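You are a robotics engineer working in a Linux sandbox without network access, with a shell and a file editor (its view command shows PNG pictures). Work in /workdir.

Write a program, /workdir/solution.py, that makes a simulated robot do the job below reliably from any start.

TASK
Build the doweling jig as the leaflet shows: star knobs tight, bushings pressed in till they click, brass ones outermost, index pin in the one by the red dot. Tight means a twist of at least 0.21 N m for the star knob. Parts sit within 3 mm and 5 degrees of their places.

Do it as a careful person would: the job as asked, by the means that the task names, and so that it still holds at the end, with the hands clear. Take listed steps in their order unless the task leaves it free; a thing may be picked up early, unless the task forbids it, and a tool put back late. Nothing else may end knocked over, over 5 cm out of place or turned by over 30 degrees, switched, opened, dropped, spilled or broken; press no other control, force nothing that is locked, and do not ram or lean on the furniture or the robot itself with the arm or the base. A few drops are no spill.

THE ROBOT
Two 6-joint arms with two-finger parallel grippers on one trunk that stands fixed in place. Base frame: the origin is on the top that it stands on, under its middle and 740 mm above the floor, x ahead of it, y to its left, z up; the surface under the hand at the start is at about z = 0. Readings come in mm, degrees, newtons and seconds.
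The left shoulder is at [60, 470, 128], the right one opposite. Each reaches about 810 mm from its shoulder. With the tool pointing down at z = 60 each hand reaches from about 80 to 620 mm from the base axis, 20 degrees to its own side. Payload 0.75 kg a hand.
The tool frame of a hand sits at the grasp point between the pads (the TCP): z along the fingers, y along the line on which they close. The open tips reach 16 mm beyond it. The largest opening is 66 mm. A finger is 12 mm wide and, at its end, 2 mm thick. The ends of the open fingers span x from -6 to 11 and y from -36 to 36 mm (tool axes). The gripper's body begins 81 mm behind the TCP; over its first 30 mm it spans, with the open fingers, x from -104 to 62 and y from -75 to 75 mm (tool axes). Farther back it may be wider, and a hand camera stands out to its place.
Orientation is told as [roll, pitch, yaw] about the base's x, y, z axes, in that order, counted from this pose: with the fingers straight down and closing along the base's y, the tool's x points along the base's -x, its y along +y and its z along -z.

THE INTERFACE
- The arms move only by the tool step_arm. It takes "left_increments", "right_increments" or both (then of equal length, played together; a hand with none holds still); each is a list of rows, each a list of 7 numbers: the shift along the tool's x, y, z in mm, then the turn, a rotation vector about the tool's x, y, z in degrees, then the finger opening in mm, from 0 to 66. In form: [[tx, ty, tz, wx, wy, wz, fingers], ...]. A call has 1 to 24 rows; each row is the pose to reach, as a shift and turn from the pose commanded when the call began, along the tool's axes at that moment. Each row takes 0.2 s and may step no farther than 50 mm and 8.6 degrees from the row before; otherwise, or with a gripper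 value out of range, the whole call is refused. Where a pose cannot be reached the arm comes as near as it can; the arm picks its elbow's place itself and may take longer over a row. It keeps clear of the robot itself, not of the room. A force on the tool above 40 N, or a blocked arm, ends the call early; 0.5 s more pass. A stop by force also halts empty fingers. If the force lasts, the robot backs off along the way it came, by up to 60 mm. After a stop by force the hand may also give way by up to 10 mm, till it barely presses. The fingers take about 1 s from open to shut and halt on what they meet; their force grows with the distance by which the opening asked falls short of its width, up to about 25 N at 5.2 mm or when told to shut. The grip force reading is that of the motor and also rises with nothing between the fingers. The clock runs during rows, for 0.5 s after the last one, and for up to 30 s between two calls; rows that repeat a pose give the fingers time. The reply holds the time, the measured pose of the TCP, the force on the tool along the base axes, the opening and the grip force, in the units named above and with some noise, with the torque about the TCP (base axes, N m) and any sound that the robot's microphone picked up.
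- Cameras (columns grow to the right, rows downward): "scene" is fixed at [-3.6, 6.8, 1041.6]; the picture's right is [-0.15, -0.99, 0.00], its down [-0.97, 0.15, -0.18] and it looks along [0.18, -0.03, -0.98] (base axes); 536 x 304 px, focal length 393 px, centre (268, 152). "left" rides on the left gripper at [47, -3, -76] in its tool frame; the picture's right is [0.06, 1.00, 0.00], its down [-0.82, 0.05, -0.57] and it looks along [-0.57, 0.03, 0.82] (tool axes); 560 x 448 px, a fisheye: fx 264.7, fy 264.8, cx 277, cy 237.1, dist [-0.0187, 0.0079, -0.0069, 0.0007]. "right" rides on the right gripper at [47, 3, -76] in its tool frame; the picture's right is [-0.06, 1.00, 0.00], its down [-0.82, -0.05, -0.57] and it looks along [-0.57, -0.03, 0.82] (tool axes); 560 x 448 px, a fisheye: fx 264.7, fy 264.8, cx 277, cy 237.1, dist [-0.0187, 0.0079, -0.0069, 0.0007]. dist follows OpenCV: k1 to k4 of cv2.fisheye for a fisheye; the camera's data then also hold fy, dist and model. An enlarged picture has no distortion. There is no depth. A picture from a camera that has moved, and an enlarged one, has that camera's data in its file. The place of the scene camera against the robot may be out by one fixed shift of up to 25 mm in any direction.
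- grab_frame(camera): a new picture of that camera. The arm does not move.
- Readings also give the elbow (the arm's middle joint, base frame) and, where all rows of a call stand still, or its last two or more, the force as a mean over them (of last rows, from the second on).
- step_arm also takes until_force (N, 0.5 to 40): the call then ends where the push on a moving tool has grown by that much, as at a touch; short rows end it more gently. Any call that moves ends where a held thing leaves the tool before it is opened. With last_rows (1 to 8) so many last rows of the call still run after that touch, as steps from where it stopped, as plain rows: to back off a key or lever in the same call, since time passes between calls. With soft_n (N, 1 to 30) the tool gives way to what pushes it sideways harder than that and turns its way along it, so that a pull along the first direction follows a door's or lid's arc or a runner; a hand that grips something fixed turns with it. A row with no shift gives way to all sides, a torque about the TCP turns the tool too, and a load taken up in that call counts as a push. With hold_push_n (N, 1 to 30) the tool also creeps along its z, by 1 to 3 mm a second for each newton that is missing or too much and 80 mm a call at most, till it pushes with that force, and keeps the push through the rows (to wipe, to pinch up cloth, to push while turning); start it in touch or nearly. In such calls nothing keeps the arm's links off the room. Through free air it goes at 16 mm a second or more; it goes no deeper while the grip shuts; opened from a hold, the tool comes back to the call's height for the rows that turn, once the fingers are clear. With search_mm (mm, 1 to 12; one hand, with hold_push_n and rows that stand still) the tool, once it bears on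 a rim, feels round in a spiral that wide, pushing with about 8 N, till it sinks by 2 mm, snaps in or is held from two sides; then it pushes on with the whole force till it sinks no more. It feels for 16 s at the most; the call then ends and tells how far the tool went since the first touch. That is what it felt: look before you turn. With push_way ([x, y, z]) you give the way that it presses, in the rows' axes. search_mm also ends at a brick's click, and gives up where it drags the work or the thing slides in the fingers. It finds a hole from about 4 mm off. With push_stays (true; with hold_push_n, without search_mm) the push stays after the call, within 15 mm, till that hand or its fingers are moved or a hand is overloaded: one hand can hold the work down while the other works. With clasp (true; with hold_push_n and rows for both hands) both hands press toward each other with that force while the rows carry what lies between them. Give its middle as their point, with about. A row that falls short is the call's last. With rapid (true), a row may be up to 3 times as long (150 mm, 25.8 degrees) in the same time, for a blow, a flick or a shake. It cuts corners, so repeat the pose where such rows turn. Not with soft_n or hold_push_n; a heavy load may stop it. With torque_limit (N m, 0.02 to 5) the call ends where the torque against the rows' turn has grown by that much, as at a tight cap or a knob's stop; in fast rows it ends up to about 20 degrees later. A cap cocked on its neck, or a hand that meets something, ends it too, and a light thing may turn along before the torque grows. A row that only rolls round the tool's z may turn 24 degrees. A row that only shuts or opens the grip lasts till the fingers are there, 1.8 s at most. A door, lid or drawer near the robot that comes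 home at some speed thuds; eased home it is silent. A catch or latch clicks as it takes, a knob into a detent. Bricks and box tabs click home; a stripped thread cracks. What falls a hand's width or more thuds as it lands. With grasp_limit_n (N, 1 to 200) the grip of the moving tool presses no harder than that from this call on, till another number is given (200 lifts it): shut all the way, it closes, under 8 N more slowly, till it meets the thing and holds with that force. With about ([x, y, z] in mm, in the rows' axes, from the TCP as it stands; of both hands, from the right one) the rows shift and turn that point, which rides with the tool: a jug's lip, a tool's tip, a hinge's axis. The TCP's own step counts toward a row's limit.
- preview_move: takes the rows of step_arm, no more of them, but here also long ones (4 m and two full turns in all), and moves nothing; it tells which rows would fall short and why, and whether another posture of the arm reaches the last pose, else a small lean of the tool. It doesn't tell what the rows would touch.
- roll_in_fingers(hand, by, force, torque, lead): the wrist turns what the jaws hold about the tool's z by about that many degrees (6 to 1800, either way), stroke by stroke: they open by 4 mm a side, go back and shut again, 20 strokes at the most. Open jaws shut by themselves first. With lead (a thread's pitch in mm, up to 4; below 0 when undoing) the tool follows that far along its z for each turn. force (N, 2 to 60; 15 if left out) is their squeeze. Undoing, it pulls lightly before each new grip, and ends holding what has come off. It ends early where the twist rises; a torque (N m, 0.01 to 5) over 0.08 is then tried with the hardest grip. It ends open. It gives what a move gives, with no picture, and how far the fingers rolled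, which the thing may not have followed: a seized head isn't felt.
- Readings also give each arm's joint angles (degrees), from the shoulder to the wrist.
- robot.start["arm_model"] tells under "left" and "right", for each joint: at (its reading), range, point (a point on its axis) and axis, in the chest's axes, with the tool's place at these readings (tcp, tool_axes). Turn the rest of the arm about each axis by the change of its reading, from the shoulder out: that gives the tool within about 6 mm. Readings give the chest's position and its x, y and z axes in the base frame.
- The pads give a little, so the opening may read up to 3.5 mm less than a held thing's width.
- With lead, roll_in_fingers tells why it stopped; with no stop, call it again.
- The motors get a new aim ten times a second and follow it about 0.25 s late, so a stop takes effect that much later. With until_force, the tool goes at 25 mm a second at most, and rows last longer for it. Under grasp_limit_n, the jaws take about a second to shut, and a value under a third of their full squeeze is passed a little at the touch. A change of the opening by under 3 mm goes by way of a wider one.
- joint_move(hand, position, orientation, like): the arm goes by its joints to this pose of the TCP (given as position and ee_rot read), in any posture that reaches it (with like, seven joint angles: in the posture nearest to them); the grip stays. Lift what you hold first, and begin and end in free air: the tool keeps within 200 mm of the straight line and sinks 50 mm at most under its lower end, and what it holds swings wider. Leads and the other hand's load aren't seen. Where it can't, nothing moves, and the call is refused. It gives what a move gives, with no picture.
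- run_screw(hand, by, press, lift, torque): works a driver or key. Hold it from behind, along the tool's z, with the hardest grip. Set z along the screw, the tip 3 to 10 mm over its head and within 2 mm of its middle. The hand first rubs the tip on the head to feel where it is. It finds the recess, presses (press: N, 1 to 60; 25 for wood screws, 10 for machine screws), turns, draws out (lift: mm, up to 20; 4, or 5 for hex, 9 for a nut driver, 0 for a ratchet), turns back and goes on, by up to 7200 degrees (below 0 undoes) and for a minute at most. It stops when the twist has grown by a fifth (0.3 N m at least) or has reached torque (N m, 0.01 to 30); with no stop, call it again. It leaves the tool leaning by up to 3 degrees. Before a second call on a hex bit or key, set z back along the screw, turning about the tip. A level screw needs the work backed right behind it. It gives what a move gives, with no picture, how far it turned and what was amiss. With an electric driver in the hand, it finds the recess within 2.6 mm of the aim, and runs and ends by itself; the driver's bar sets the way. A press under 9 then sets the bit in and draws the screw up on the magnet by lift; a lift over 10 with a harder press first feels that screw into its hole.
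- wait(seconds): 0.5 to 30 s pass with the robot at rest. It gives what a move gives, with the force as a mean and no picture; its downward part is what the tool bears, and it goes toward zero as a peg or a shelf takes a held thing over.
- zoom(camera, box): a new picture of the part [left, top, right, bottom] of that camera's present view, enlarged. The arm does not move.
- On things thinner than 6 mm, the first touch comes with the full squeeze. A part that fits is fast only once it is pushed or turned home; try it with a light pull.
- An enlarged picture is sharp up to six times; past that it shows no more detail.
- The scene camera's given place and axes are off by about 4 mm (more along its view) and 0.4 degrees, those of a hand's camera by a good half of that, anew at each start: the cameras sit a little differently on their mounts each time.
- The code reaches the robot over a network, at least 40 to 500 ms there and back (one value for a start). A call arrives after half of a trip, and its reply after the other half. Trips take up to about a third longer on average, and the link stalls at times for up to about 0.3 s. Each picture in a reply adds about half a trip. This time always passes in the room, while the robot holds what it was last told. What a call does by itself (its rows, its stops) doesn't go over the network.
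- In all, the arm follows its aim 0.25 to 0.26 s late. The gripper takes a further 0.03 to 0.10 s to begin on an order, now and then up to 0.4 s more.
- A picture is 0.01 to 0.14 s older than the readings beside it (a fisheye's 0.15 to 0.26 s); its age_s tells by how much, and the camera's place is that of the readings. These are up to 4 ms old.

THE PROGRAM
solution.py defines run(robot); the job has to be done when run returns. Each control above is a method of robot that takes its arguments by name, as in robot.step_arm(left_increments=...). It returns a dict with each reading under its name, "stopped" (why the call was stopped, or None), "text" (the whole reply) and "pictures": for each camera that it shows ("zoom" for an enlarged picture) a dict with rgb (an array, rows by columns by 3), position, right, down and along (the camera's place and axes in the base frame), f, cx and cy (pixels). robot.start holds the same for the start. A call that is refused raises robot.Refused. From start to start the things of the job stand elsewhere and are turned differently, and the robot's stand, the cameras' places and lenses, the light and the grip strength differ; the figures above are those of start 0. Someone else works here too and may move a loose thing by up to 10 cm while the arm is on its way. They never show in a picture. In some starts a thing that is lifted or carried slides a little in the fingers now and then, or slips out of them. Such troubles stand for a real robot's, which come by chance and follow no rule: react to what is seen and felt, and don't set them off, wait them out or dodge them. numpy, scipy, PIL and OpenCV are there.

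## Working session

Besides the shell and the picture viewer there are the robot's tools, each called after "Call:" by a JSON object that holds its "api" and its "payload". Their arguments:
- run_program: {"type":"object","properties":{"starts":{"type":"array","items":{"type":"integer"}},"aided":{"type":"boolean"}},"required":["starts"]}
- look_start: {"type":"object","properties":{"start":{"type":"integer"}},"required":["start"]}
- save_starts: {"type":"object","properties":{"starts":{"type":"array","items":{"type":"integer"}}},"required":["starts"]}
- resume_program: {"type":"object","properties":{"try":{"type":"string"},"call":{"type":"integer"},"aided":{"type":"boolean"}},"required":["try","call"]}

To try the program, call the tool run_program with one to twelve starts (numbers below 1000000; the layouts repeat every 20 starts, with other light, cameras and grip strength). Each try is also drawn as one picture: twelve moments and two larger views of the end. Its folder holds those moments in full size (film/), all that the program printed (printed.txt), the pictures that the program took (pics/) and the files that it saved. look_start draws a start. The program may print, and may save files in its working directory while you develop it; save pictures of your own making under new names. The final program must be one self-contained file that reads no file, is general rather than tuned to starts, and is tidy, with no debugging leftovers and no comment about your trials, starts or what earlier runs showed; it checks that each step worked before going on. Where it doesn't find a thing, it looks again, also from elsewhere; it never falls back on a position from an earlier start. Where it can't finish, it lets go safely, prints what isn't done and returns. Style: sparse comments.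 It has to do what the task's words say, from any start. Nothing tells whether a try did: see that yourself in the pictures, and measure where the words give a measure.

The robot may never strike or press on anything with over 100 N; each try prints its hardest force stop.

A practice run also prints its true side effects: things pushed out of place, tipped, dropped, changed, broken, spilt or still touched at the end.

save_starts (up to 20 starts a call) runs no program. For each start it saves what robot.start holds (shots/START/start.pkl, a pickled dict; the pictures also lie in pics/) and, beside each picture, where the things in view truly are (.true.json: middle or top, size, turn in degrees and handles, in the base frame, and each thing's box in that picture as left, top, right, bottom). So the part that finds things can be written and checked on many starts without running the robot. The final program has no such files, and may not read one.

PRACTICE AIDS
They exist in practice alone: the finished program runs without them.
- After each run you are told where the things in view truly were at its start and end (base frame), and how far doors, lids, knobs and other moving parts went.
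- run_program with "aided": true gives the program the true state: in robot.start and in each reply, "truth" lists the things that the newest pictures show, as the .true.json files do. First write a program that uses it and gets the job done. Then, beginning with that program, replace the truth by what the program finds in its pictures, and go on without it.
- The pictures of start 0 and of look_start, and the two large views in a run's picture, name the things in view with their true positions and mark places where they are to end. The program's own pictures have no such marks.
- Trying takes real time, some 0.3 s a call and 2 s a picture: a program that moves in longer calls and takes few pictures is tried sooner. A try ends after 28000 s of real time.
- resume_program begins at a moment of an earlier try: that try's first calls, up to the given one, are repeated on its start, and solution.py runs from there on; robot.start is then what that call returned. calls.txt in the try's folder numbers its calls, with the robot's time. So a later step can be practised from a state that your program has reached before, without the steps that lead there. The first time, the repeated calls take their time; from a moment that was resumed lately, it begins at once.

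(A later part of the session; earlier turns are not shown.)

```bash
cd /workdir; cat src/j_*.py; ls src
```

```text
# ---------------------------------------------------------------- the job

TRIES = 10
TIGHT, WIDE, STROKE = 0.35, 54.0, 299.0
FULL_TURN = 360 * (KNOB.entry - 0.5) / PITCH
FINGERTIP = np.array([0, 0, TIP_Z])
PLAY = {PLATE: doubt([0.3, 0.3, 0.2], [0.2, 0.1, 0.15]), WASHER: doubt(0.3, 0.5), KNOB: doubt([0.3, 0.3, 1], [0.5, 0.5, 15]),
        BUSHING: doubt([0.15, 0.15, 0.5], 0.5), PIN: doubt([0.2, 0.2, 1.5], 0.7)}


class Job(Finder):
    """The steps of the leaflet."""

    def __init__(self, robot):
        super().__init__(robot)
        self.dot_up = False
        self.plate.seat = pose([0, -STUD_Y, PLATE_H])
        for washer, knob, x in zip(self.washers, self.knobs, (STUD_X, -STUD_X)):
            washer.seat = pose([x, 0, PLATE_H + WASHER.height])
            knob.seat = raised(washer.seat, KNOB.height)
        for bushing, x in zip(self.steel + self.brass, STEEL_X + BRASS_X):
            bushing.seat = self.plate.seat @ pose([x, SEAT_Y, HEAD_H])
        self.pin.seat = raised(min(self.brass, key=lambda bushing: abs(bushing.seat[0, 3] - DOT_X)).seat, PIN_STANDS)

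    def margin(self, part, X):
        """How far each row of points keeps from the other things on the bench."""
        taken = self.clutter | np.any([self.room(grid(BENCH_X, BENCH_Y, z), [part]) < 2 for z in (6, 18, 35)], 0)
        cells = [(X[..., 0] - BENCH_X[0]) / 4, (X[..., 1] - BENCH_Y[0]) / 4]
        return 4 * ndimage.map_coordinates(ndimage.distance_transform_edt(~taken), cells, order=1).min(1)

    def choose_site(self):
        """A pose for the fence where both hands reach the studs and the knobs can be turned."""
        sites = [flat(x, y, FENCE_H, deg) for x, y, deg in product(range(170, 340, 8), range(-104, 105, 8), range(0, 360, 10))]
        sites = np.array([self.fence.T, self.fence.T @ flat(0, 0, 0, 180)] + sites)
        outline = [(x, y, 0) for x in np.linspace(-130, 130, 14) for y in (-40, -11, 18)]
        X = np.array([apply(site, [(STUD_X, 0, 0), (-STUD_X, 0, 0), *outline]) for site in sites])
        low, high = self.margin(self.fence, X), self.room(X[:, :2] + [0, 0, 135]).min(1)
        left, right = (np.linalg.norm((X - arm.shoulder)[..., :2], axis=2) for arm in self.arms)
        costs = (2 * lack(low, 28) + 40 * lack(low, 10) + 0.7 * lack(high, 140) + 10 * lack(high, 105)
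                 + lack(540, right[:, :2].max(1)) + 10 * lack(564, right[:, :2].max(1)) + 0.1 * right[:, 2:].mean(1)
                 + 0.5 * lack(555, left[:, :2].max(1)) + 10 * lack(600, left[:, :2].max(1)))
        costs[:2] -= 15
        return sites[costs.argmin()]

    def free_spots(self, part, arms):
        """Poses on the bench, best first, where these arms can put the part down and take it up again at ease."""
        turns, step = (range(0, 360, 15), 20) if part.kind.big else ([yaw_of(part.T)], 10)
        places = product(range(0, 520, step), range(-440, 441, step), turns)
        spots = np.array([flat(x, y, part.kind.height, deg) for x, y, deg in places])
        p, outline = spots[:, :3, 3], part.shape.cloud()
        reach = np.array([np.linalg.norm((p - arm.shoulder)[:, :2], axis=1) for arm in arms])
        costs = (5 * lack(self.margin(part, np.array([apply(spot, outline) for spot in spots])), 35)
                 + lack(self.room(p + 100 * UP, [part]), 140) + 0.05 * np.linalg.norm(p - part.T[:3, 3], axis=1)
                 + (lack(reach, 290) + lack(480, reach) + 5 * lack(560, reach)).sum(0))
        return spots[np.argsort(costs)[:400]]

    def stopover(self, arm, part, target):
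        """Where an arm should put a part for it to be taken on to the target, if need be by the other arm."""
        alone = self.best_turn(arm, part, part.kind.grip(0), target)[0] < UNFIT
        spots = self.free_spots(part, [arm] if alone else self.arms)
        return next((spot for spot in spots if not part.held or self.best_turn(arm, part, part.local, spot)[0] < UNFIT), spots[0])

    # ---- taking up and putting down

    def fetch(self, part, target):
        """The arm that holds the part in a way that serves for the target. That may take a stop on the bench."""
        if part.held:
            arm = part.parent
            if part.kind.suits(part.local) and self.best_turn(arm, part, part.local, target)[0] < UNFIT:
                return arm
            self.put_down(arm, self.stopover(arm, part, target))
        self.locate(part)
        if self.best_grasp(part, target, part.kind.lean) is None:
            spot = self.stopover(self.nearest_arm(part.T[:3, 3]), part, target)
            self.put_down(self.take(part, spot, max(LEANS)), spot)
        arm = self.take(part, target, part.kind.lean)
        if not part.kind.suits(part.local):
            raise Trouble(f"the {part.name} sits badly in the fingers")
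        return arm

    def seize(self, part, target, lean):
        grasp = self.best_grasp(part, target, lean)
        if grasp is None:
            part.lose()
            raise Trouble(f"no hand can take the {part.name} to its place")
        return self.close_on(part, *grasp)

    def close_on(self, part, arm, grip):
        kind = part.kind
        if not kind.big:
            deg = np.arctan2(-grip[1, 0], grip[1, 1]) / DEG
            deg -= wrap(deg, kind.period) if kind.period else 0
            part.turn(deg)
            grip = grip @ flat(0, 0, 0, deg)

        def goal(mm=0.0):
            return raised(part.T @ inv(grip), mm)
        planned = goal()
        self.travel(arm, goal(kind.depth + 20), kind.opening)
        if part.parent in (self.block, self.fence):
            self.sight(arm, self.jig if part.parent is self.fence else self.block)
        view = self.sight(arm, part)
        if part is self.plate:
            self.face_plate(view)
        if kind.big and self.pushed_along(view, part):
            part.lose()
            raise Trouble(f"the {part.name} is not where it was")
        if differ(planned, goal(), 15, 15):
            raise Trouble(f"the {part.name} lies otherwise than it seemed")
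        over = arm.eased(goal(kind.depth + 6))
        arm.follow(arm.line(arm.T, over) + arm.line(over, arm.short_of(goal(), 5))[1:], 12)
        arm.aim(goal(), FINGERTIP, 0.6)
        for _ in range(2):
            if arm.T[2, 3] > goal(1)[2, 3]:
                arm.dip(goal(), FINGERTIP, touching=True)
        miss = gap(goal(), arm.T)
        if np.linalg.norm(miss[:2]) > 4 or miss[2] < -4:
            raise Trouble(f"the fingers did not get round the {part.name}")
        arm.fingers(0)
        if not arm.grips(kind):
            arm.fingers(kind.opening)
            part.lose()
            raise Trouble(f"the fingers missed the {part.name}")
        part.hand_to(arm, doubt([0.7, 0.7 + abs(miss[1]), 0.7], [1, 2, 2]))
        arm.held = part
        return arm

    def take(self, part, target, lean):
        arm, part.fast = self.seize(part, target, lean), False
        arm.rise(part.kind.draw + 6, 8, rest=2)
        self.check_grip(arm)
        return arm

    def check_grip(self, arm, around=()):
        """Measures how the held part lies between the fingers."""
        part = arm.held
        part.loosen([0.15, 0.1, 0.15], [0.2, 0.5, 0.2])
        view = self.picture(arm, None if part.kind.big else np.vstack([*(ball(p, 5) for p in part.cloud()), *around]))
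        if not arm.grips(part.kind) or not (self.match(view, part, SLID, 0.7) or self.match(view, part, 6 * SLID)):
            self.shed(arm)
            raise Trouble(f"the {part.name} has slipped in the fingers")
        return view

    def shed(self, arm):
        """Frees the hand of its part, however that lies between the fingers."""
        part = arm.held
        if arm.grips(part.kind):
            spot = self.free_spots(part, [arm])[0]
            ways = [arm.eased(spot @ flat(0, 0, 0, deg) @ inv(part.kind.grip(0))) for deg in (0, 180)]
            low = ways[self.costs(arm, ways, OPEN, [part]).argmin()]
            self.travel(arm, raised(low, 45))
            arm.go(low, 5, touching=True)
        self.let_go(arm)
        part.lose()

    def let_go(self, arm):
        part = arm.held
        part.hand_to(None, doubt([1, 1, 2], 1))
        arm.held = None
        arm.fingers(max(arm.asked, part.kind.opening))

    def put_down(self, arm, target):
        part = arm.held
        deg = self.best_turn(arm, part, part.local, target)[1]

        def goal(mm):
            return raised(target @ flat(0, 0, 0, deg) @ inv(part.local), mm)
        self.travel(arm, goal(45))
        grip = part.local
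        self.check_grip(arm)
        if differ(grip, part.local, 8, 5):
            raise Trouble(f"the {part.name} has slid in the fingers")
        low = part.kind.clearance(part.local)
        for mm, pace in ((low + 6, 8), (low - 2, 3)):
            arm.go(goal(mm), pace, touching=True)
            if arm.T[2, 3] > goal(mm + 6)[2, 3]:
                self.clutter |= self.footprint(part.kind, target)
                raise Trouble(f"something lies under the {part.name}")
        self.let_go(arm)
        part.rests()
        arm.rise(part.kind.depth + 25, rest=2)
        self.sight(arm, part)

    # ---- fitting

    def sight_studs(self, arm, over):
        """The held plate would hide the fence from above, so the studs are looked at from two places beside it."""
        shifts = product(range(-120, 121, 30), (-110, -80, 80, 110), (0, -40, -80))
        poses = [arm.eased(over @ pose(shift)) for shift in shifts]
        X = np.vstack([hand_cloud(OPEN), apply(arm.held.local, PLATE.shape.cloud())])
        ends = apply(self.fence.T, np.vstack([ball([x, 0, 0], 22) for x in (STUD_X, -STUD_X)]))
        costs = 8 * lack(self.room(np.array([apply(T, X) for T in poses]), [arm.held]).min(1), 12)
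        costs += [150 * (1 - arm.shown(T, ends)) + 0.3 * np.linalg.norm((T - over)[:3, 3]) + 3 * tilt_of(inv(over) @ T)
                  + 5 * lack(arm.slack(T), 0) for T in poses]
        for _ in range(2):
            best = poses[costs.argmin()]
            print("   stud view", (inv(over) @ best)[:3, 3], "shown %.2f cost %.0f" % (arm.shown(best, ends), costs.min()))
            self.travel(arm, best)
            self.sight(arm, self.fence)
            costs += [lack(apart(T, best), 40) for T in poses]

    def place(self, part):
        self.locate(self.jig)
        return self.fence.T @ part.seat

    def home(self, arm, mm=0.0):
        """The tool's pose that holds its part so high above the seat."""
        return raised(self.fence.T @ arm.held.seat @ inv(arm.held.local), mm)

    def height(self, arm):
        foot = apply(arm.held.local, [0, 0, -arm.held.kind.height])
        return (apply(arm.T, foot) - apply(self.home(arm), foot))[2]

    def seated(self, part, aside, above):
        """Whether a part that no hand holds sticks in its seat, give or take so many millimetres."""
        self.locate(part)
        off = inv(self.place(part)) @ part.T
        if part.held or np.linalg.norm(off[:2, 3]) > aside or off[2, 3] > above or tilt_of(off) > 2 * aside:
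            return False
        part.hand_to(self.fence, EXACT)
        return True

    def turn_seat(self, part):
        if not part.kind.big:
            part.seat = flat(*part.seat[:3, 3], yaw_of(inv(self.fence.T) @ part.T))

    def take_seated(self, part):
        """Takes hold of a part that must not be pulled, as it could lift the jig."""
        arm, part.fast = self.seize(part, self.place(part), part.kind.lean), True
        self.turn_seat(part)
        return arm

    def enter(self, arm, deg=None):
        """Lines the held part up with its seat, turned by `deg`, and starts it in."""
        part, kind = arm.held, arm.held.kind
        if deg is None:
            deg = self.best_turn(arm, part, part.local, self.place(part))[1]
        part.seat = part.seat @ flat(0, 0, 0, deg)

        def goal(mm=0.0):
            return self.home(arm, kind.entry + mm)

        def check(around=()):
            grip, view = part.local, self.check_grip(arm, around)
            if differ(grip, part.local, 8, 5) or not kind.suits(part.local):
                raise Trouble(f"the {part.name} has slid in the fingers")
            return view
        if kind.big:
            self.sight_studs(arm, goal(24))
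            self.travel(arm, arm.eased(goal(40)))
            check()
        else:
            self.travel(arm, arm.eased(goal(24)))
            self.sight(arm, self.jig)
        arm.go(arm.short_of(goal(), 7), 12, rest=2)
        self.match(check([ball(apply(self.place(part), [0, 0, -kind.height / 2]), 24)]), self.jig)
        foot = apply(part.local, [0, 0, -kind.height])
        if differ(arm.T, arm.short_of(goal(), 7), 4, 1.5 if kind.big else 3.5) or self.height(arm) < kind.entry + 2:
            arm.go(arm.short_of(goal(), 7), 6)
        arm.aim(goal(), foot, 0.45 if kind.big else 0.35, 0.2 if kind.big else 3)
        report(arm, goal(), foot, "aimed")
        arm.dip(goal(-3.5), foot, touching=True)
        report(arm, goal(), foot, "dipped")
        if kind is KNOB:
            check()
            if np.linalg.norm((apply(arm.T, foot) - apply(goal(), foot))[:2]) > 1.5:
                raise Trouble("the star knob missed its stud")
            return
        for mm in (1.0, 1.9):
            if self.height(arm) > kind.entry - 2.2:
                arm.wiggle(goal(), foot, mm, 6 if kind.big else 3)
                report(arm, goal(), foot, "wiggled")
        if self.height(arm) > kind.entry - 2:
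            self.fence.loosen([1, 1, 0], [0, 0, 0.5])
            raise Trouble(f"the {part.name} did not go in")

    def lower(self, arm):
        """Lowers a part that has started in, with a wiggle where it sticks. A small one slides the last bit by itself."""
        part, kind = arm.held, arm.held.kind
        foot, low = apply(part.local, [0, 0, -kind.height]), kind.clearance(part.local)
        low = low if kind.big else max(low + 0.5, kind.entry - 8)
        for mm in (0, 1.2, 2.2):
            if mm:
                self.check_grip(arm)
                if tilt_of(inv(self.place(part)) @ part.T) > 8:
                    break
                arm.wiggle(self.home(arm, low), foot, mm, 3)
            if kind.big:
                arm.go(self.home(arm, low - 1.2), 3.5, touching=True)
            else:
                arm.dip(self.home(arm, low), foot, touching=True)
            report(arm, self.home(arm, low), foot, "down")
            if self.height(arm) < low + (2.5 if kind.big else 3.5):
                return
        self.fence.loosen([2, 2, 0], [0, 0, 1])
        raise Trouble(f"the {part.name} sticks")

    def leave(self, arm, mm=0.0):
        """Lets a part go in its seat, which it may still be `mm` short of."""
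        part = arm.held
        self.turn_seat(part)
        self.let_go(arm)
        part.put(self.fence, raised(part.seat, mm / 2), PLAY[part.kind] + doubt([0, 0, mm / 2], 0))
        self.fence.loosen([1, 1, 0], [0, 0, 0.5])
        arm.rise(part.kind.depth + 18, 8, rest=2)

    def inspect(self, part):
        """Looks, if need be from a second place, whether a part that was let go sits in its seat."""
        arm = min(self.arms, key=lambda arm: np.linalg.norm((arm.T - part.T)[:3, 3]))
        for again in (np.linalg.norm((arm.T - part.T)[:3, 3]) > 60, True):
            if again:
                arm = self.nearest_arm(part.T[:3, 3])
                self.overlook(arm, part.cloud(), part.T[2, 3] + 75)
            if not part.kind.big:
                self.sight(arm, self.jig)
            upset, least = (NUDGED, 0.75) if part.kind.big else (None, 0.6)
            if self.match(self.close_up(arm, part), part, upset, least) and self.seated(part, 4, 2.5):
                return
        part.lose()
        raise Trouble(f"the {part.name} does not sit in its place")

    def lay_fence(self):
        for part in (self.fence, self.pin, *self.knobs):
            self.locate(part)
        site = self.choose_site()
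        if self.fence.parent or apart(site, self.fence.T) > 1 or abs(wrap(yaw_of(inv(site) @ self.fence.T), 180)) > 1:
            self.put_down(self.fetch(self.fence, site), site)
        if abs(yaw_of(inv(site) @ self.fence.T)) > 90:
            self.fence.turn(180)

    def fit_loose(self, part):
        """Fits a part that only has to be lowered into place."""
        if not self.seated(part, 4, 2.5):
            arm = self.fetch(part, self.place(part))
            self.enter(arm)
            self.lower(arm)
            self.leave(arm)
        self.inspect(part)

    def shows_dot(self, plate):
        """Whether the plate lies with its red dot up. Glare may hide that from one place."""
        dot = pose([DOT_X, SEAT_Y, 0])
        for mm in (100, 160, 70):
            p = (plate.T @ dot)[:3, 3]
            arm = self.nearest_arm(p)
            self.overlook(arm, np.vstack([ball(p, 20), apply(plate.T, ball([DOT_X / 3, 0, 0], 30))]), p[2] + mm)
            view = self.sight(arm, plate)
            self.face_plate(view)
            inner, outer = (np.median(self.tint(view, plate.T @ dot, [r])[1]) for r in (2.5, 8))
            print("   dot %.2f %.2f" % (inner, outer))
            if inner > outer + 0.1:
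                return True
        return False

    def turn_over(self, plate):
        """Stands the plate on end, letting it swivel between the fingers, and lays it down the other way."""
        arc = [(np.sin(deg * DEG), np.cos(deg * DEG)) for deg in range(0, 91, 10)]
        shifts = ([(245 * (1 - c), 0, 245 * s) for s, c in arc] + [(x, 0, 248) for x in (160, 80, 0)]
                  + [(245 * s, 0, 238 * c) for s, c in arc])
        way = [facing(np.add(shift, [-118, 0, TIP_Z + 1.3 - PLATE_H]), 0) for shift in shifts]
        for arm, spot in ((arm, spot) for arm in self.arms for spot in self.free_spots(plate, [arm])):
            if self.costs(arm, spot @ way, OPEN, [plate]).max() < 25:
                break
        else:
            raise Trouble("there is no room to turn the plate over")
        print("   turn at", arm.side, spot[:3, 3], yaw_of(spot))
        self.put_down(self.fetch(plate, spot), spot)
        self.close_on(plate, arm, inv(way[0]))
        arm.squeeze = LIGHT
        with suppress(Trouble):
            arm.follow(plate.T @ way, 14, touching=True)
        arm.squeeze = FIRM
        self.let_go(arm)
        plate.put(None, spot, EXACT)
        plate.lose()
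        arm.rise(60)

    def fit_plate(self, plate):
        """A plate that has fallen against the fence can be gripped only once the fence is out of the way."""
        self.locate(plate)
        if plate.parent is None and not self.seated(plate, 4, 2.5) and not self.best_grasp(plate, self.place(plate), PLATE.lean):
            self.lay_fence()
        if not plate.held:
            self.dot_up = self.shows_dot(plate)
        if not self.dot_up:
            self.turn_over(plate)
            raise Trouble("the plate lay upside down")
        self.fit_loose(plate)
        plate.company.append(self.fence)

    def fit_washer(self, washer):
        self.fit_loose(washer)
        self.plate.company.append(washer)

    def sweep(self, arm):
        """The widest range of the wrist's roll in which the hand turns its knob freely."""
        p, rolls = self.place(arm.held)[:3, 3], np.arange(-160, 161, 10)
        X = np.array([apply(facing(p, arm.bearing(p) + roll), hand_cloud(WIDE)) for roll in rolls])
        runs, count = ndimage.label(self.room(X, [arm.held, *self.washers]).min(1) > 4)
        free = max((rolls[runs == k] for k in range(1, count + 1)), key=len, default=[0])
        if np.ptp(free) < 70:
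            raise Trouble("there is no room to turn the knob")
        return free[0], free[-1]

    def unsettle(self, knob):
        """Allows for the jig having swung about a knob's stud."""
        stud = adjoint(knob.seat)
        self.belief.loosen(self.fence, stud @ doubt([1.5, 1.5, 0], [0, 0, 2]) @ stud.T)

    def lifts_jig(self, arm):
        """A light pull. This end of the jig rises with a knob that has taken the thread."""
        knob, low, x = arm.held, arm.T, arm.held.seat[0, 3]
        for mm in (8, 11, 14):
            if arm.T[2, 3] < low[2, 3] + 6:
                arm.dip(raised(low, mm), FINGERTIP, touching=True)
        hinge, stud = self.fence.T @ pose([-1.2 * x, 0, -FENCE_H]), adjoint(inv(self.plate.local) @ pose(knob.seat[:3, 3]))
        lift = hinge @ pose(R=turn([0, (1 + low[2, 3] - arm.T[2, 3]) / (2.2 * x), 0])) @ inv(hinge)
        sway, lead = stud @ doubt([1, 1, 1.2], [2, 0.4, 1]) @ stud.T, 0
        for view in (self.picture(arm), self.picture(arm, ball(knob.T[:3, 3], 55))):
            rose, stayed = self.fit_whole(view, self.plate, sway, lift), self.fit_whole(view, self.plate, EXACT)
            lead += rose.merit - stayed.merit if rose and stayed else 0
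            print("   pull %.1f rose %.2f stayed %.2f" % (arm.T[2, 3] - low[2, 3], rose.merit, stayed.merit))
        return lead > -0.04

    def screw(self, arm, deg, rate=22, **options):
        """Turns the held knob along its thread and tells what stopped it, if anything."""
        roll = arm.roll(arm.T)
        stopped = arm.spin(deg, rate, lead=deg / 360 * PITCH, **options)["stopped"]
        arm.held.turned += roll - arm.roll(arm.T)
        return stopped or ""

    def start_knob(self, arm, low, high):
        """Sets the held knob on its stud and gives it a first turn. Let go before it is fast, it would topple."""
        knob, p = arm.held, self.place(arm.held)[:3, 3]
        self.enter(arm, yaw_of(inv(self.place(knob)) @ facing(p, arm.bearing(p) + high - 4) @ knob.local))
        knob.turned, arm.squeeze = 0.0, LIGHT
        self.screw(arm, min(arm.roll(arm.T) - low, STROKE))
        self.unsettle(knob)
        down = raised(arm.T, -0.5)
        if not self.lifts_jig(arm):
            arm.spin(-knob.turned - 4, 22)
            raise Trouble("the star knob did not take the thread")
        arm.dip(down, FINGERTIP, touching=True)

    def fit_knob(self, knob):
        started = self.seated(knob, 12, KNOB.entry + 7)
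        arm = self.take_seated(knob) if started else self.fetch(knob, self.place(knob))
        low, high = self.sweep(arm)
        if not started:
            self.start_knob(arm, low, high)
        knob.fast = True
        self.unsettle(knob)
        tight = self.tighten(arm, low, high)
        if not 0.8 <= knob.turned / FULL_TURN <= 1.6:
            self.unscrew(arm, low, high)
            raise Trouble("the star knob did not take the thread")
        self.leave(arm)
        if not tight:
            raise Trouble("the star knob is not yet tight")
        with suppress(Trouble):
            self.sight(arm, self.jig)

    def regrip(self, arm, deg):
        """Takes the knob anew, whole lobes farther round and at the height that its thread has led it to."""
        knob = arm.held
        top = raised(self.fence.T @ knob.seat, lack(knob.turned / 360 * PITCH, KNOB.entry - 1))
        rise = (top @ inv(KNOB.grip(0)) - arm.T)[2, 3]
        arm.anchor = arm.anchor + arm.to_go(raised(arm.T, 0.6 * rise), FINGERTIP) * SHOULDER
        arm.hover(then=WIDE, rest=2)
        knob.loosen([1.5, 1.5, 2], [1, 1, 5])
        if not self.match(self.close_up(arm, knob), knob, NUDGED) or np.linalg.norm(knob.local[:2, 3]) > 5:
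            raise Trouble("the jig has shifted under the hand")
        arm.spin(np.fix(deg / 60) * 60, then=0)
        print("   regrip", arm.T[:3, 3], "rise %.1f" % rise, arm.opening, "idle", round(arm.twist, 2), arm.force)
        if not arm.grips(KNOB):
            raise Trouble("the fingers have lost the star knob")

    def tighten(self, arm, low, high):
        """Turns the held knob down in strokes. Lest the jig rock or turn along, the grip is light at first,
        and near the end the hand slows and bears down."""
        knob, steps, bearing, arm.anchor = arm.held, 0, 0, arm.q
        while not (steps > 1 and arm.twist > TIGHT):
            roll, free = arm.roll(arm.T), FULL_TURN - 90 - knob.turned
            if knob.turned > 1.6 * FULL_TURN or steps > 16:
                return False
            push = 14 + steps // 4 * 3 if steps or free < 12 else 0
            arm.squeeze = FIRM if push else LIGHT
            if roll - low < 12:
                self.regrip(arm, roll - high - 5)
                bearing, steps = 0, min(steps, 1)
                continue
            if push != bearing:
                arm.hover(push=push)
                bearing = push
            if steps:
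                stopped = self.screw(arm, 3, 1.5)
                steps = steps + 1 if steps < 4 or arm.twist > 0.12 else 0
                print("   step %.2f" % arm.twist, arm.force, arm.T[:3, 3])
            else:
                most, rate, limit = (110, 5, 0.07) if push else (min(free, STROKE), 22, 0.1)
                stopped = self.screw(arm, min(roll - low, most), rate, torque_limit=limit)
                print("   stroke", round(knob.turned), arm.T[:3, 3], "twist %.2f" % arm.twist, arm.force)
            if "torque" in stopped:
                steps, bearing = 1, 0
            elif stopped:
                raise Trouble("the fingers have slipped on the star knob")
        print("   tight after", round(knob.turned))
        return True

    def unscrew(self, arm, low, high):
        knob = arm.held
        knob.turned = min(knob.turned, FULL_TURN + 90)
        while knob.turned > -200:
            if high - arm.roll(arm.T) < 12:
                self.regrip(arm, arm.roll(arm.T) - low + 5)
            if self.screw(arm, -min(high - arm.roll(arm.T), STROKE), 15):
                raise Trouble("the star knob does not come off")
        knob.turned, knob.fast = 0.0, False

    def fit_bushing(self, bushing):
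        pressed, clicks = bushing.fast, self.clicks
        if self.seated(bushing, 8, 7):
            arm = self.take_seated(bushing)
        else:
            arm, pressed = self.fetch(bushing, self.place(bushing)), False
            self.enter(arm)
        bushing.fast = True
        for push in (0, 6, 12, 20, 26):
            if self.clicks > clicks or not arm.grips(BUSHING):
                break
            with suppress(Trouble):
                arm.go(self.home(arm, 0 if push else 3), 2 if push else 3, push=push, touching=True)
            report(arm, self.home(arm), FINGERTIP, "push %d" % push)
        print("   click", self.clicks - clicks)
        if self.clicks == clicks and not (pressed and self.height(arm) < 1):
            raise Trouble(f"the {bushing.name} did not click")
        with suppress(Trouble):
            self.leave(arm)

    # ---- the whole

    def recover(self):
        """Notes what has left the fingers and takes the hands up."""
        self.call("wait", seconds=0.5)
        for arm in self.arms:
            arm.squeeze = FIRM
            if arm.held and arm.held.fast:
                self.leave(arm, 6)
            if arm.held and not arm.grips(arm.held.kind):
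                self.shed(arm)
            if arm.T[2, 3] < 130:
                arm.rise(30, 8)

    def start_afresh(self):
        """Gives up what is believed of fence and plate, so that they are looked for anew."""
        for arm in self.arms:
            if arm.held and arm.held.kind.big:
                self.shed(arm)
            arm.distrust()
        for part in (self.fence, self.plate):
            part.root.lose()

    def persist(self, step, *arguments):
        for attempt in range(TRIES):
            try:
                if attempt:
                    self.recover()
                if attempt in (4, 7):
                    self.start_afresh()
                return step(*arguments)
            except SETBACKS as trouble:
                if attempt == TRIES - 1:
                    raise
                print(f"Trying again: {trouble}.")

    def withdraw(self):
        for arm in sorted(self.arms, key=lambda arm: arm.parked):
            for _ in range(3):
                with suppress(*SETBACKS):
                    if arm.held:
                        self.recover()
                    if arm.held:
                        self.shed(arm)
                    self.park(arm)

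    def steps(self):
        fitting = [(self.fit_plate, [self.plate]), (self.fit_washer, self.washers), (self.fit_knob, self.knobs),
                   (self.fit_bushing, self.steel + self.brass), (self.fit_loose, [self.pin])]
        return ([("looking round", self.survey), ("fence", self.lay_fence)]
                + [(part.name, fit, part) for fit, parts in fitting for part in parts])


def run(robot):
    job = Job(robot)
    steps = job.steps()
    try:
        while steps:
            job.persist(*steps[0][1:])
            steps.pop(0)
        print("The jig is built.")
    except SETBACKS as trouble:
        print(f"Stopped: {trouble}. Not done: {', '.join(step[0] for step in steps)}.")
    job.withdraw()
a_geom.py
b_shapes.py
c_view.py
d_belief.py
e_arm.py
f_cell.py
g_search.py
h_move.py
i_find.py
j_job.py
```

```bash
cd /workdir; cat src/i_*.py; cat src/g_*.py
```

```text
# ---------------------------------------------------------------- looking round

VANTAGES = [(300, 400, 105), (170, 130, 70), (330, 300, 20), (250, 130, -30), (60, 160, -80), (200, 200, -115)]
# The plate on its rests, on the bench, leaning on a thing or on top of one: height, rolls, spread.
PLATE_LIES = [(21, [0], doubt([50, 50, 4], [6, 2.5, 4])), (PLATE_H, [0], doubt([50, 50, 0.3], [0.3, 0.3, 4])),
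              (27, [-30, 30], doubt([50, 50, 5], [8, 4, 4])), (45, [0], doubt([50, 50, 9], [10, 7, 4]))]
BENCH_X, BENCH_Y = np.arange(-100, 640, 4.0), np.arange(-620, 620, 4.0)


def bench_cell(p):
    return round((p[0] - BENCH_X[0]) / 4), round((p[1] - BENCH_Y[0]) / 4)


class Finder(Mover):
    """Finds the parts, and learns from them how the hands truly stand."""

    def __init__(self, robot):
        super().__init__(robot)
        self.block, self.fence, self.plate, self.stand, self.pin = map(self.add, (BLOCK, FENCE, PLATE, STAND, PIN))
        self.washers, self.knobs = [self.add(WASHER) for _ in range(2)], [self.add(KNOB) for _ in range(2)]
        self.steel = [self.add(BUSHING, "steel bushing") for _ in STEEL_X]
        self.brass = [self.add(BUSHING, "brass bushing") for _ in BRASS_X]
        self.clutter = np.zeros((len(BENCH_X), len(BENCH_Y)), bool)

    @property
    def jig(self):
        """The part that shows where the jig is."""
        return self.plate if self.plate.known and self.plate.parent is self.fence else self.fence

    def vantage(self, arm, x, y, roll):
        side = np.sign(arm.shoulder[1])
        p = [x, side * y, 290]
        self.travel(arm, arm.eased(facing(p, arm.bearing(p) + side * roll)), None if arm.held else OPEN)
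        return self.picture(arm)

    def survey(self):
        slabs, scans = (self.block, self.fence, self.plate), []
        for arm in (self.right, self.left):
            for vantage in VANTAGES:
                view = self.vantage(arm, *vantage)
                if vantage is VANTAGES[0]:
                    self.find_fingers(view)
                for part in slabs:
                    if part.known:
                        self.match(view, part, least=0.85, noise=ROUGH)
                scans.append(Scan(self, view))
                for part in slabs:
                    if not part.known:
                        self.spot_slab(scans[-1], part, 0.9, ROUGH)
        for scan, part in product(scans[::-1], slabs):
            if part.known:
                self.match(scan.view, part, least=0.85, noise=FAIR)
        self.map_bench(scans)
        for part in slabs:
            self.locate(part)
        self.clutter |= self.footprint(PLATE, self.plate.T)
        self.find_washers(scans)
        self.find_bushings()
        self.find_loose(scans, [part for part in (*self.knobs, self.pin) if not part.known], [])

    def map_bench(self, scans):
        """Notes the leaflets, the wall and the wooden rests."""
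        for scan in scans:
            scan.refresh()
        self.leaflets = [T for score, T in hunt_leaflets(scans) if score > 0.8]
        for scan in scans:
            scan.refresh()
        ys = np.arange(-520, -900, -6.0)
        total = pooled(scans[:len(VANTAGES)], grid(np.arange(200, 520, 8.0), ys, 0), "wood", 600).sum(0)
        tone = total[:, 0] / (total[:, 1] + 1e-3)
        self.wall = min(self.wall, ys[np.argmax(tone > tone[0] / 2)] + 32)
        wood, seen = np.moveaxis(pooled(scans, grid(BENCH_X, BENCH_Y, 8), "wood", 330), 2, 0)
        self.clutter = ndimage.binary_opening((seen > 0.9) & (wood > np.median(wood[seen > 0.9]) + 0.5), np.ones((2, 2)))

    @staticmethod
    def footprint(kind, T):
        return kind.shape.distance(apply(inv(T), grid(BENCH_X, BENCH_Y, T[2, 3] - 3))) < 2

    def spot_slab(self, scan, part, least, noise=EXACT):
        """Looks for the block, the stand, the fence or the plate in one wide picture."""
        face = self.jig if part is self.fence else part
        kind, on_part = face.kind, np.eye(4) if face is part else face.local
        lies = [(kind.height if face is part else FENCE_H + PLATE_H, [0], doubt([50, 50, 0.2], [0.1, 0.1, 4]))]
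        if part is self.plate:
            lies = PLATE_LIES[:1 if part.last is None else None]
        lx, ly, _ = 2 * kind.shape.boxes[0][1]
        found = []
        for top, rolls, spread in lies:
            for score, T in hunt_slabs([scan], "brown" if kind is PLATE else "wood", lx, ly, top):
                if part.last is not None and abs(yaw_of(inv(part.last) @ T)) > 90:
                    T = T @ flat(0, 0, 0, 180)
                for deg, roll in product(range(0, kind.period, 180), rolls * bool(score > 1.0)):
                    guess = raised(T, top) @ pose(R=yawed(deg) @ turn([roll * DEG, 0, 0]))
                    found.append((self.probe(scan.view, kind, guess, spread, 8), guess, spread))
        fit, guess, spread = max((entry for entry in found if entry[0]), key=lambda entry: entry[0].merit, default=[None] * 3)
        if fit and fit.bears_out(least - 0.1 * (face is not part)):
            part.put(None, guess @ inv(on_part), spread)
            self.take_in(scan.view, face, fit, noise)
            scan.refresh()
        elif fit and fit.bears_out(0.65):
            part.last = scan.camera @ fit.T

    def face_plate(self, view):
        """Only its holes tell which way round the plate lies."""
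        straight, turned = (self.probe(view, PLATE, self.plate.frame() @ flat(0, 0, 0, deg), doubt(2, 1), skip=[self.plate])
                            for deg in (0, 180))
        if straight and turned and turned.quality > straight.quality + 0.08:
            self.plate.turn(180)

    def pushed_along(self, view, part):
        """A long part that was pushed lengthwise still fits much of its old outline, but fits better elsewhere."""
        here = self.fit_whole(view, part, EXACT)
        fits = (self.probe(view, part.kind, part.frame() @ pose([mm, 0, 0]), doubt([9, 2, 1], 1), skip=[part])
                for mm in (-96, -64, -32, 32, 64, 96))
        return any(here and fit and fit.quality > here.quality + 0.09 and differ(here.T, fit.T, 12, 90) for fit in fits)

    def adopt(self, view, part, parent, guesses, spread, least):
        """Takes the part to be at the best of these poses on its parent, if the picture bears that out.
        A small part that shows poorly, or was lost and may lie in many ways, has to pass a second, closer look."""
        best = 0
        for T in guesses:
            axes = adjoint(pose(R=T[:3, :3].T))
            own = axes @ spread @ axes.T
            fit = self.probe(view, part.kind, parent.frame() @ T if parent else Frame(T), own)
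            if fit and fit.bears_out(least) and fit.count > 25 and fit.breadth > 4 and fit.merit > best:
                if self.may_be(view, part, view.arm.camera(view.q).T @ fit.T):
                    best, found = fit.merit, (T, own, fit)
        if best:
            part.put(parent, *found[:2])
            self.take_in(view, part, found[2])
        if best and not part.kind.big and (part.last is not None or (parent is None and found[2].quality < 0.66)):
            self.overlook(view.arm, part.cloud(), part.T[2, 3] + 55)
            upset = found[1] if part.last is None else None
            part.known = bool(self.match(self.close_up(view.arm, part), part, upset, part.kind.plain - 0.08))
        return part.known

    def may_be(self, view, part, T):
        """A part's outline counts only where no other small part is known, and the pin's only where it is red."""
        others = [other for other in self.parts if other.placed and other is not part and not other.kind.big]
        if not part.kind.big and any(np.linalg.norm((other.T - T)[:3, 3]) < 9 for other in others):
            return False
        return part.kind is not PIN or np.median(self.tint(view, T @ pose(PIN.mark), [2])[1]) > 0.1

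    def tint(self, view, T, radii):
        """Yellowness and redness on rings round a part's top."""
        X = [r * yawed(deg)[0] for r in radii for deg in range(0, 360, 15)]
        uv = view.project(apply(inv(view.arm.camera(view.q).T) @ T, X))
        return view.sample(np.dstack(view.colours()[1:]), uv[None])[0].T

    def find_washers(self, scans):
        for _, T in hunt_slabs(scans, "wood", 90, 40, STAND.height):
            guess = raised(T, STAND.height)
            arm, X = self.nearest_arm(T[:3, 3]), apply(guess, 1.3 * STAND.shape.cloud())
            self.overlook(arm, X, 150)
            view = self.picture(arm, X)
            if self.adopt(view, self.stand, None, [guess], doubt([8, 8, 0.3], [0.1, 0.1, 5]), 0.6):
                for washer, x in zip(self.washers, PEGS_X):
                    self.adopt(view, washer, self.stand, [pose([x, 0, PEG_H])], doubt([1, 1, 0.5], 1), 0.5)
                return
        raise Trouble("the washer stand is nowhere to be seen")

    def find_bushings(self):
        """Sorts the bushings in the block by colour. Glare bleaches brass, so it may take several views."""
        arm, bushings = self.nearest_arm(self.block.T[:3, 3]), self.steel + self.brass
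        seats, play = [pose([x, y, HEAD_H]) for x, y in POCKETS], doubt([0.5, 0.5, 0.3], 1)
        quality, top, whole = np.zeros((3, len(seats)))
        for shift in (0, -60, 60):
            self.overlook(arm, self.block.cloud() + shift * self.block.T[:3, 0], 190)
            self.sight(arm, self.block)
            view = self.picture(arm, self.block.cloud())
            self.match(view, self.block)
            for k, seat in enumerate(seats):
                head = pose([*seat[:2, 3], PIN_STANDS - 0.7])
                if np.median(self.tint(view, self.block.T @ head, [3])[1]) > 0.15:
                    if not self.pin.known:
                        self.adopt(view, self.pin, self.block, [head], doubt([0.7, 0.7, 1], 1.5), 0.4)
                    continue
                fit = self.probe(view, BUSHING, self.block.frame() @ seat, play, skip=bushings)
                if fit and fit.count > 25 and fit.quality > 0.4:
                    quality[k] = max(quality[k], fit.quality)
                    top[k] = max(top[k], np.median(self.tint(view, self.block.T @ seat, [6.3])[0]))
                    whole[k] = max(whole[k], np.percentile(self.tint(view, self.block.T @ seat, [3, 4.5, 6, 7.5])[0], 80))
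            filled = sorted(np.argsort(-quality)[:len(bushings)], key=lambda k: top[k] + whole[k])
            print("   pockets", quality.round(2).tolist(), top.round(2).tolist(), whole.round(2).tolist())
            if quality[filled].min() > 0.55 and np.diff((top + whole)[filled])[len(self.steel) - 1] > 0.2:
                break
        for part, k in zip(bushings, filled):
            if quality[k]:
                part.put(self.block, seats[k], play)

    def find_loose(self, scans, parts, tried):
        """Looks closely at the likeliest specks in these scans, but for those already tried, till the parts are found."""
        def merit(speck):
            near = any(part.last is not None and apart(part.last, pose(speck[1])) < 125 for part in parts)
            alike = [score for score, p, hue, _ in specks if hue == speck[2] and np.linalg.norm(p - speck[1]) < 20]
            return sum(alike) + 0.3 * speck[0] + len(alike) * (0.2 * near - 0.2 * wooden[bench_cell(speck[1])])
        for scan in scans:
            scan.refresh()
        enough, wooden = len(tried) + 4 + len(parts), ndimage.binary_dilation(self.clutter, iterations=5)
        specks = [speck for scan in scans for speck in scan.specks() if -50 < speck[1][0] < 560 and abs(speck[1][1]) < 560]
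        for _, p, hue, eye in sorted(specks, key=merit, reverse=True):
            wanted = [part for part in parts if not part.known and (part.kind is PIN) == (hue == "red")]
            if not wanted or len(tried) >= enough:
                continue
            part, kind, arm, guesses = wanted[0], wanted[0].kind, self.nearest_arm(p), []
            for T in kind.standing() + kind.lying() * (part.last is not None):
                mark = apply(T, kind.mark)
                guesses.append(pose(eye + (p - eye) * (mark - eye)[2] / (p - eye)[2] - mark) @ T)
            p = apply(guesses[-1], kind.mark)
            if self.room(p) < 3 or any(np.linalg.norm((p - other)[:2]) < 18 for other in tried):
                continue
            if hue != "yellow" or (part in self.brass and not wooden[bench_cell(p)]):
                tried.append(p)
                if self.overlook(arm, ball(p, 30), 150):
                    view = self.picture(arm, np.vstack([ball(apply(T, kind.mark), 42) for T in guesses]))
                    least, mm = (0.55, 6) if part.last is None else (kind.plain, 0.5)
                    self.adopt(view, part, None, guesses, doubt([9, 9, mm], [2.5, 2.5, 8]), least)

    def find_near(self, part):
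        """Looks for a part that stuck, perhaps askew, near where it was last."""
        kind, arm, X = part.kind, self.nearest_arm(part.last[:3, 3]), apply(part.last, part.shape.cloud())
        self.overlook(arm, X, part.last[2, 3] + 110)
        view = self.picture(arm, np.vstack([ball(p, 20) for p in X]))
        guesses = [raised(part.last, -mm) for mm in (0, 15, 30) if part.last[2, 3] - mm > kind.height - 3]
        if not kind.big:
            foot = pose([0, 0, -kind.height])
            leans = [pose(R=turn(20 * DEG * yawed(deg)[0])) for deg in range(0, 360, 60)]
            guesses += [raised(part.last, 5) @ foot @ lean @ inv(foot) for lean in leans]
        spread = doubt([3, 3, 6], [5, 4, 2] if kind.big else [8, 8, 8])
        self.adopt(view, part, None, guesses, spread, max(kind.plain, 0.6 + 0.18 * kind.big))

    def find_atop(self, part, p):
        """Looks for a small part on the jig, the block and the stand, the one nearest to p first."""
        kind = part.kind
        poses = sum(map(kind.standing, kind.stows), kind.standing())
        bases = [base for base in (self.jig, self.block, self.stand) if base.placed]
        for base in sorted(bases, key=lambda base: apart(base.T, pose(p))):
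            arm, (lx, ly, _) = self.nearest_arm(base.T[:3, 3]), base.shape.boxes[0][1]
            for x in np.linspace(-lx, lx, 2 * round(lx / 35) + 1)[1::2]:
                X = ball(apply(base.T, [x, 0, 10]), 60)
                self.overlook(arm, X, base.T[2, 3] + 130)
                self.sight(arm, base)
                spots = product((x - 17, x + 17), np.linspace(-ly, ly, 2 * round(ly / 17) + 1)[1::2], [0])
                guesses = [pose(spot) @ T for spot in spots for T in poses]
                if self.adopt(self.picture(arm, X), part, base, guesses, doubt([10, 10, 0.5], [1, 1, 8]), max(kind.plain, 0.7)):
                    return part.hand_to(None, EXACT)

    def find(self, part):
        """Looks for a lost part where it was last, then from all round."""
        p = np.array([250.0, 0, 0]) if part.last is None else part.last[:3, 3]
        arms, tried = sorted(self.arms, key=lambda arm: arm is not self.nearest_arm(p)), []
        if part.last is not None and part.kind.entry and p[2] < 100:
            self.find_near(part)
        for arm, vantage in [(arms[0], None), *product(arms, VANTAGES)]:
            if part.known:
                return
            if vantage:
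                view = self.vantage(arm, *vantage)
            else:
                self.overlook(arm, ball(p * [1, 1, 0], 120), 250)
                view = self.picture(arm)
            if part.kind.big:
                on_top = part is self.plate or (part is self.fence and self.jig is self.plate)
                self.spot_slab(Scan(self, view, self.parts * on_top), part, 0.82 if vantage else 0.72)
            else:
                self.find_loose([Scan(self, view)], [part], tried)
                if not (vantage or part.known):
                    self.find_atop(part, p)
        if not part.known:
            for arm in arms:
                arm.distrust()
            raise Trouble(f"the {part.name} is nowhere to be seen")

    def locate(self, part):
        if not part.placed:
            self.find(part.root if part.known else part)

    def close_up(self, arm, part):
        return self.picture(arm, None if part.kind.big else np.vstack([ball(p, 9) for p in part.cloud()]))

    def sight(self, arm, part):
        """Makes sure that a part is where it is thought to be, and measures it."""
        view = self.close_up(arm, part)
        if not self.match(view, part, NUDGED):
            (part.root if part.kind.big else part).lose()
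            raise Trouble(f"the {part.name} is not where it was")
        return view


# ---------------------------------------------------------------- finding things

def ring(lx, ly, z, step):
    return Shape().box(lx, ly, z, z).edges(UP, step)[0][::2]


def grid(xs, ys, z):
    return np.stack(np.meshgrid(xs, ys, [z], indexing="ij"), -1)[:, :, 0]


def peaks(score, size, least, count):
    found = np.argwhere((score == ndimage.maximum_filter(score, size)) & (score > least))
    return sorted(map(tuple, found), key=lambda index: -score[index])[:count]


class Scan:
    """A wide picture, to be searched for what the known things do not explain."""

    def __init__(self, cell, view, skip=()):
        self.cell, self.view, self.skip = cell, view, skip
        self.refresh()
        bright, yellow, red = view.colours()
        light = bright / np.median(bright[self.free > 0])
        paper = np.clip((light - 1) / 0.25, -1, 1) + np.clip(yellow / 0.03 + 1, -1, 1)
        features = {"shade": 0.5 * np.log(bright + 10), "yellow": 3 * yellow, "red": 3 * red, "paper": paper / 2,
                    "wood": np.clip(yellow / 0.06, -1, 1), "brown": np.clip(red / 0.08, -1, 1)}
        self.features = {name: image.astype(np.float16) for name, image in features.items()}

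    def refresh(self):
        view = self.view
        self.camera = view.arm.camera(view.q).T
        uv = grid(np.arange(1, view.w, 4), np.arange(1, view.h, 4), 0)[..., :2].reshape(-1, 2)
        rays = view.rays(uv)
        sink = np.maximum(-rays @ self.camera[2, :3], 0.15)
        free = view.shows(uv, 6) & ~self.cell.screen(view, self.skip, -4)(rays * (self.camera[2, 3] / sink)[:, None])
        free = cv2.erode(free.reshape(-1, len(range(1, view.h, 4))).T.astype(np.float32), np.ones((2, 2)))
        self.free = cv2.resize(free, (view.w, view.h), interpolation=cv2.INTER_NEAREST)

    def at(self, X, names, reach):
        """These features at points of the room, and last whether the points are in sight."""
        image = np.dstack([self.features[name] * self.free for name in names] + [self.free]).astype(np.float32)
        near = np.linalg.norm((X - self.camera[:3, 3])[..., :2], axis=-1, keepdims=True) < reach
        return self.view.sample(image, self.view.project(apply(inv(self.camera), X))) * near

    def specks(self, z=6.0):
        """Small things on the table: how plainly each shows, where it is, its hue and where it was seen from."""
        xs, ys = (c + np.arange(-420, 421, 2.0) for c in self.camera[:2, 3])
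        image, score = self.at(grid(xs, ys, z), ["shade", "yellow", "red"], 410), 0
        for r in (3.5, 5.5, 8.0):
            inner, outer = cv2.GaussianBlur(image, (0, 0), 0.45 * r), cv2.GaussianBlur(image, (0, 0), 1.2)
            around = np.stack([np.roll(outer, np.rint((1.3 * r + 3) * np.array([np.cos(a), np.sin(a)])).astype(int),
                                       (0, 1)) for a in np.arange(12) * np.pi / 6])
            seen = around[..., 3] > 0.97
            contrast = np.sort(np.where(seen, np.linalg.norm((around - inner)[..., :3], axis=-1), 9), 0)[2]
            bare = np.where(seen, around[..., 1], 0).sum(0) < 0.03 * seen.sum(0)
            score = np.maximum(score, contrast * (inner[..., 3] > 0.97) * (seen.sum(0) > 7) * bare)
        found = []
        for i, j in peaks(score, 17, 0.15, 8):
            hue = "red" if image[i, j, 2] > 0.45 else "yellow" if image[i, j, 1] > 0.2 else "grey"
            found.append((score[i, j], np.array([xs[i], ys[j], z]), hue, self.camera[:3, 3]))
        return found


def pooled(scans, X, name, reach):
    """A feature's mean over all scans that show the points, and whether any does."""
    total = sum(scan.at(X, [name], reach) for scan in scans)
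    return total / np.maximum(total[..., 1:], 1)


def hunt(scans, name, inside, outside, yaws, reach=520.0, span=((-60, 620), (-600, 600)), step=4.0):
    """The places, best first, where a feature is high at the inside points and low at the outside ones."""
    pad = int(np.linalg.norm(outside[:, :2], axis=1).max() / step) + 2
    xs, ys = (np.arange(lo - pad * step, hi + pad * step, step) for lo, hi in span)
    layers = {z: pooled(scans, grid(xs, ys, z), name, reach) for z in {*inside[:, 2], *outside[:, 2]}}
    n, m, scores = len(xs) - 2 * pad, len(ys) - 2 * pad, []
    for yaw in yaws:
        score = 0
        for sign, points in ((1, inside), (-1, outside)):
            cells = np.rint(points @ yawed(yaw).T / step).astype(int) + pad
            total = sum(layers[z][i:i + n, j:j + m] for z, (i, j, _) in zip(points[:, 2], cells)) / len(points)
            score = score + np.where(total[..., 1] > 0.65, sign * total[..., 0] / (0.3 + 0.7 * total[..., 1]), -9)
        scores.append(score)
    scores = np.array(scores)
    return [(scores[:, i, j].max(), flat(xs[i + pad], ys[j + pad], 0, yaws[scores[:, i, j].argmax()]))
            for i, j in peaks(scores.max(0), int(pad * 0.7) * 2 + 1, 0.6, 3)]


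def hunt_slabs(scans, name, lx, ly, top):
    inside = np.vstack([ring(lx - 10, ly - 10, z, lx / 8) for z in (0.2 * top, 0.8 * top)])
    outside = ring(lx + 12 + top, ly + 12 + top, top / 2, lx / 16)
    return hunt(scans, name, inside, outside, np.arange(0, 180, 4))


def hunt_leaflets(scans):
    sides = [(0, y, z) for z in (10, 70, 140) for y in (-1, 1)]
    inside = apply(SLOPE, [(0, y, z) for z in (6, 70, 140) for y in np.linspace(-203, 203, 9)])
    outside = np.vstack([[(-8, y, 0) for y in np.linspace(-200, 200, 14)],
                         *(apply(SLOPE, np.multiply(sides, [1, y, 1])) for y in (219, 235))])
    return hunt(scans, "paper", inside.round(), outside.round(), np.arange(-30, 31, 2), 700, ((280, 640), (-400, 900)))
```

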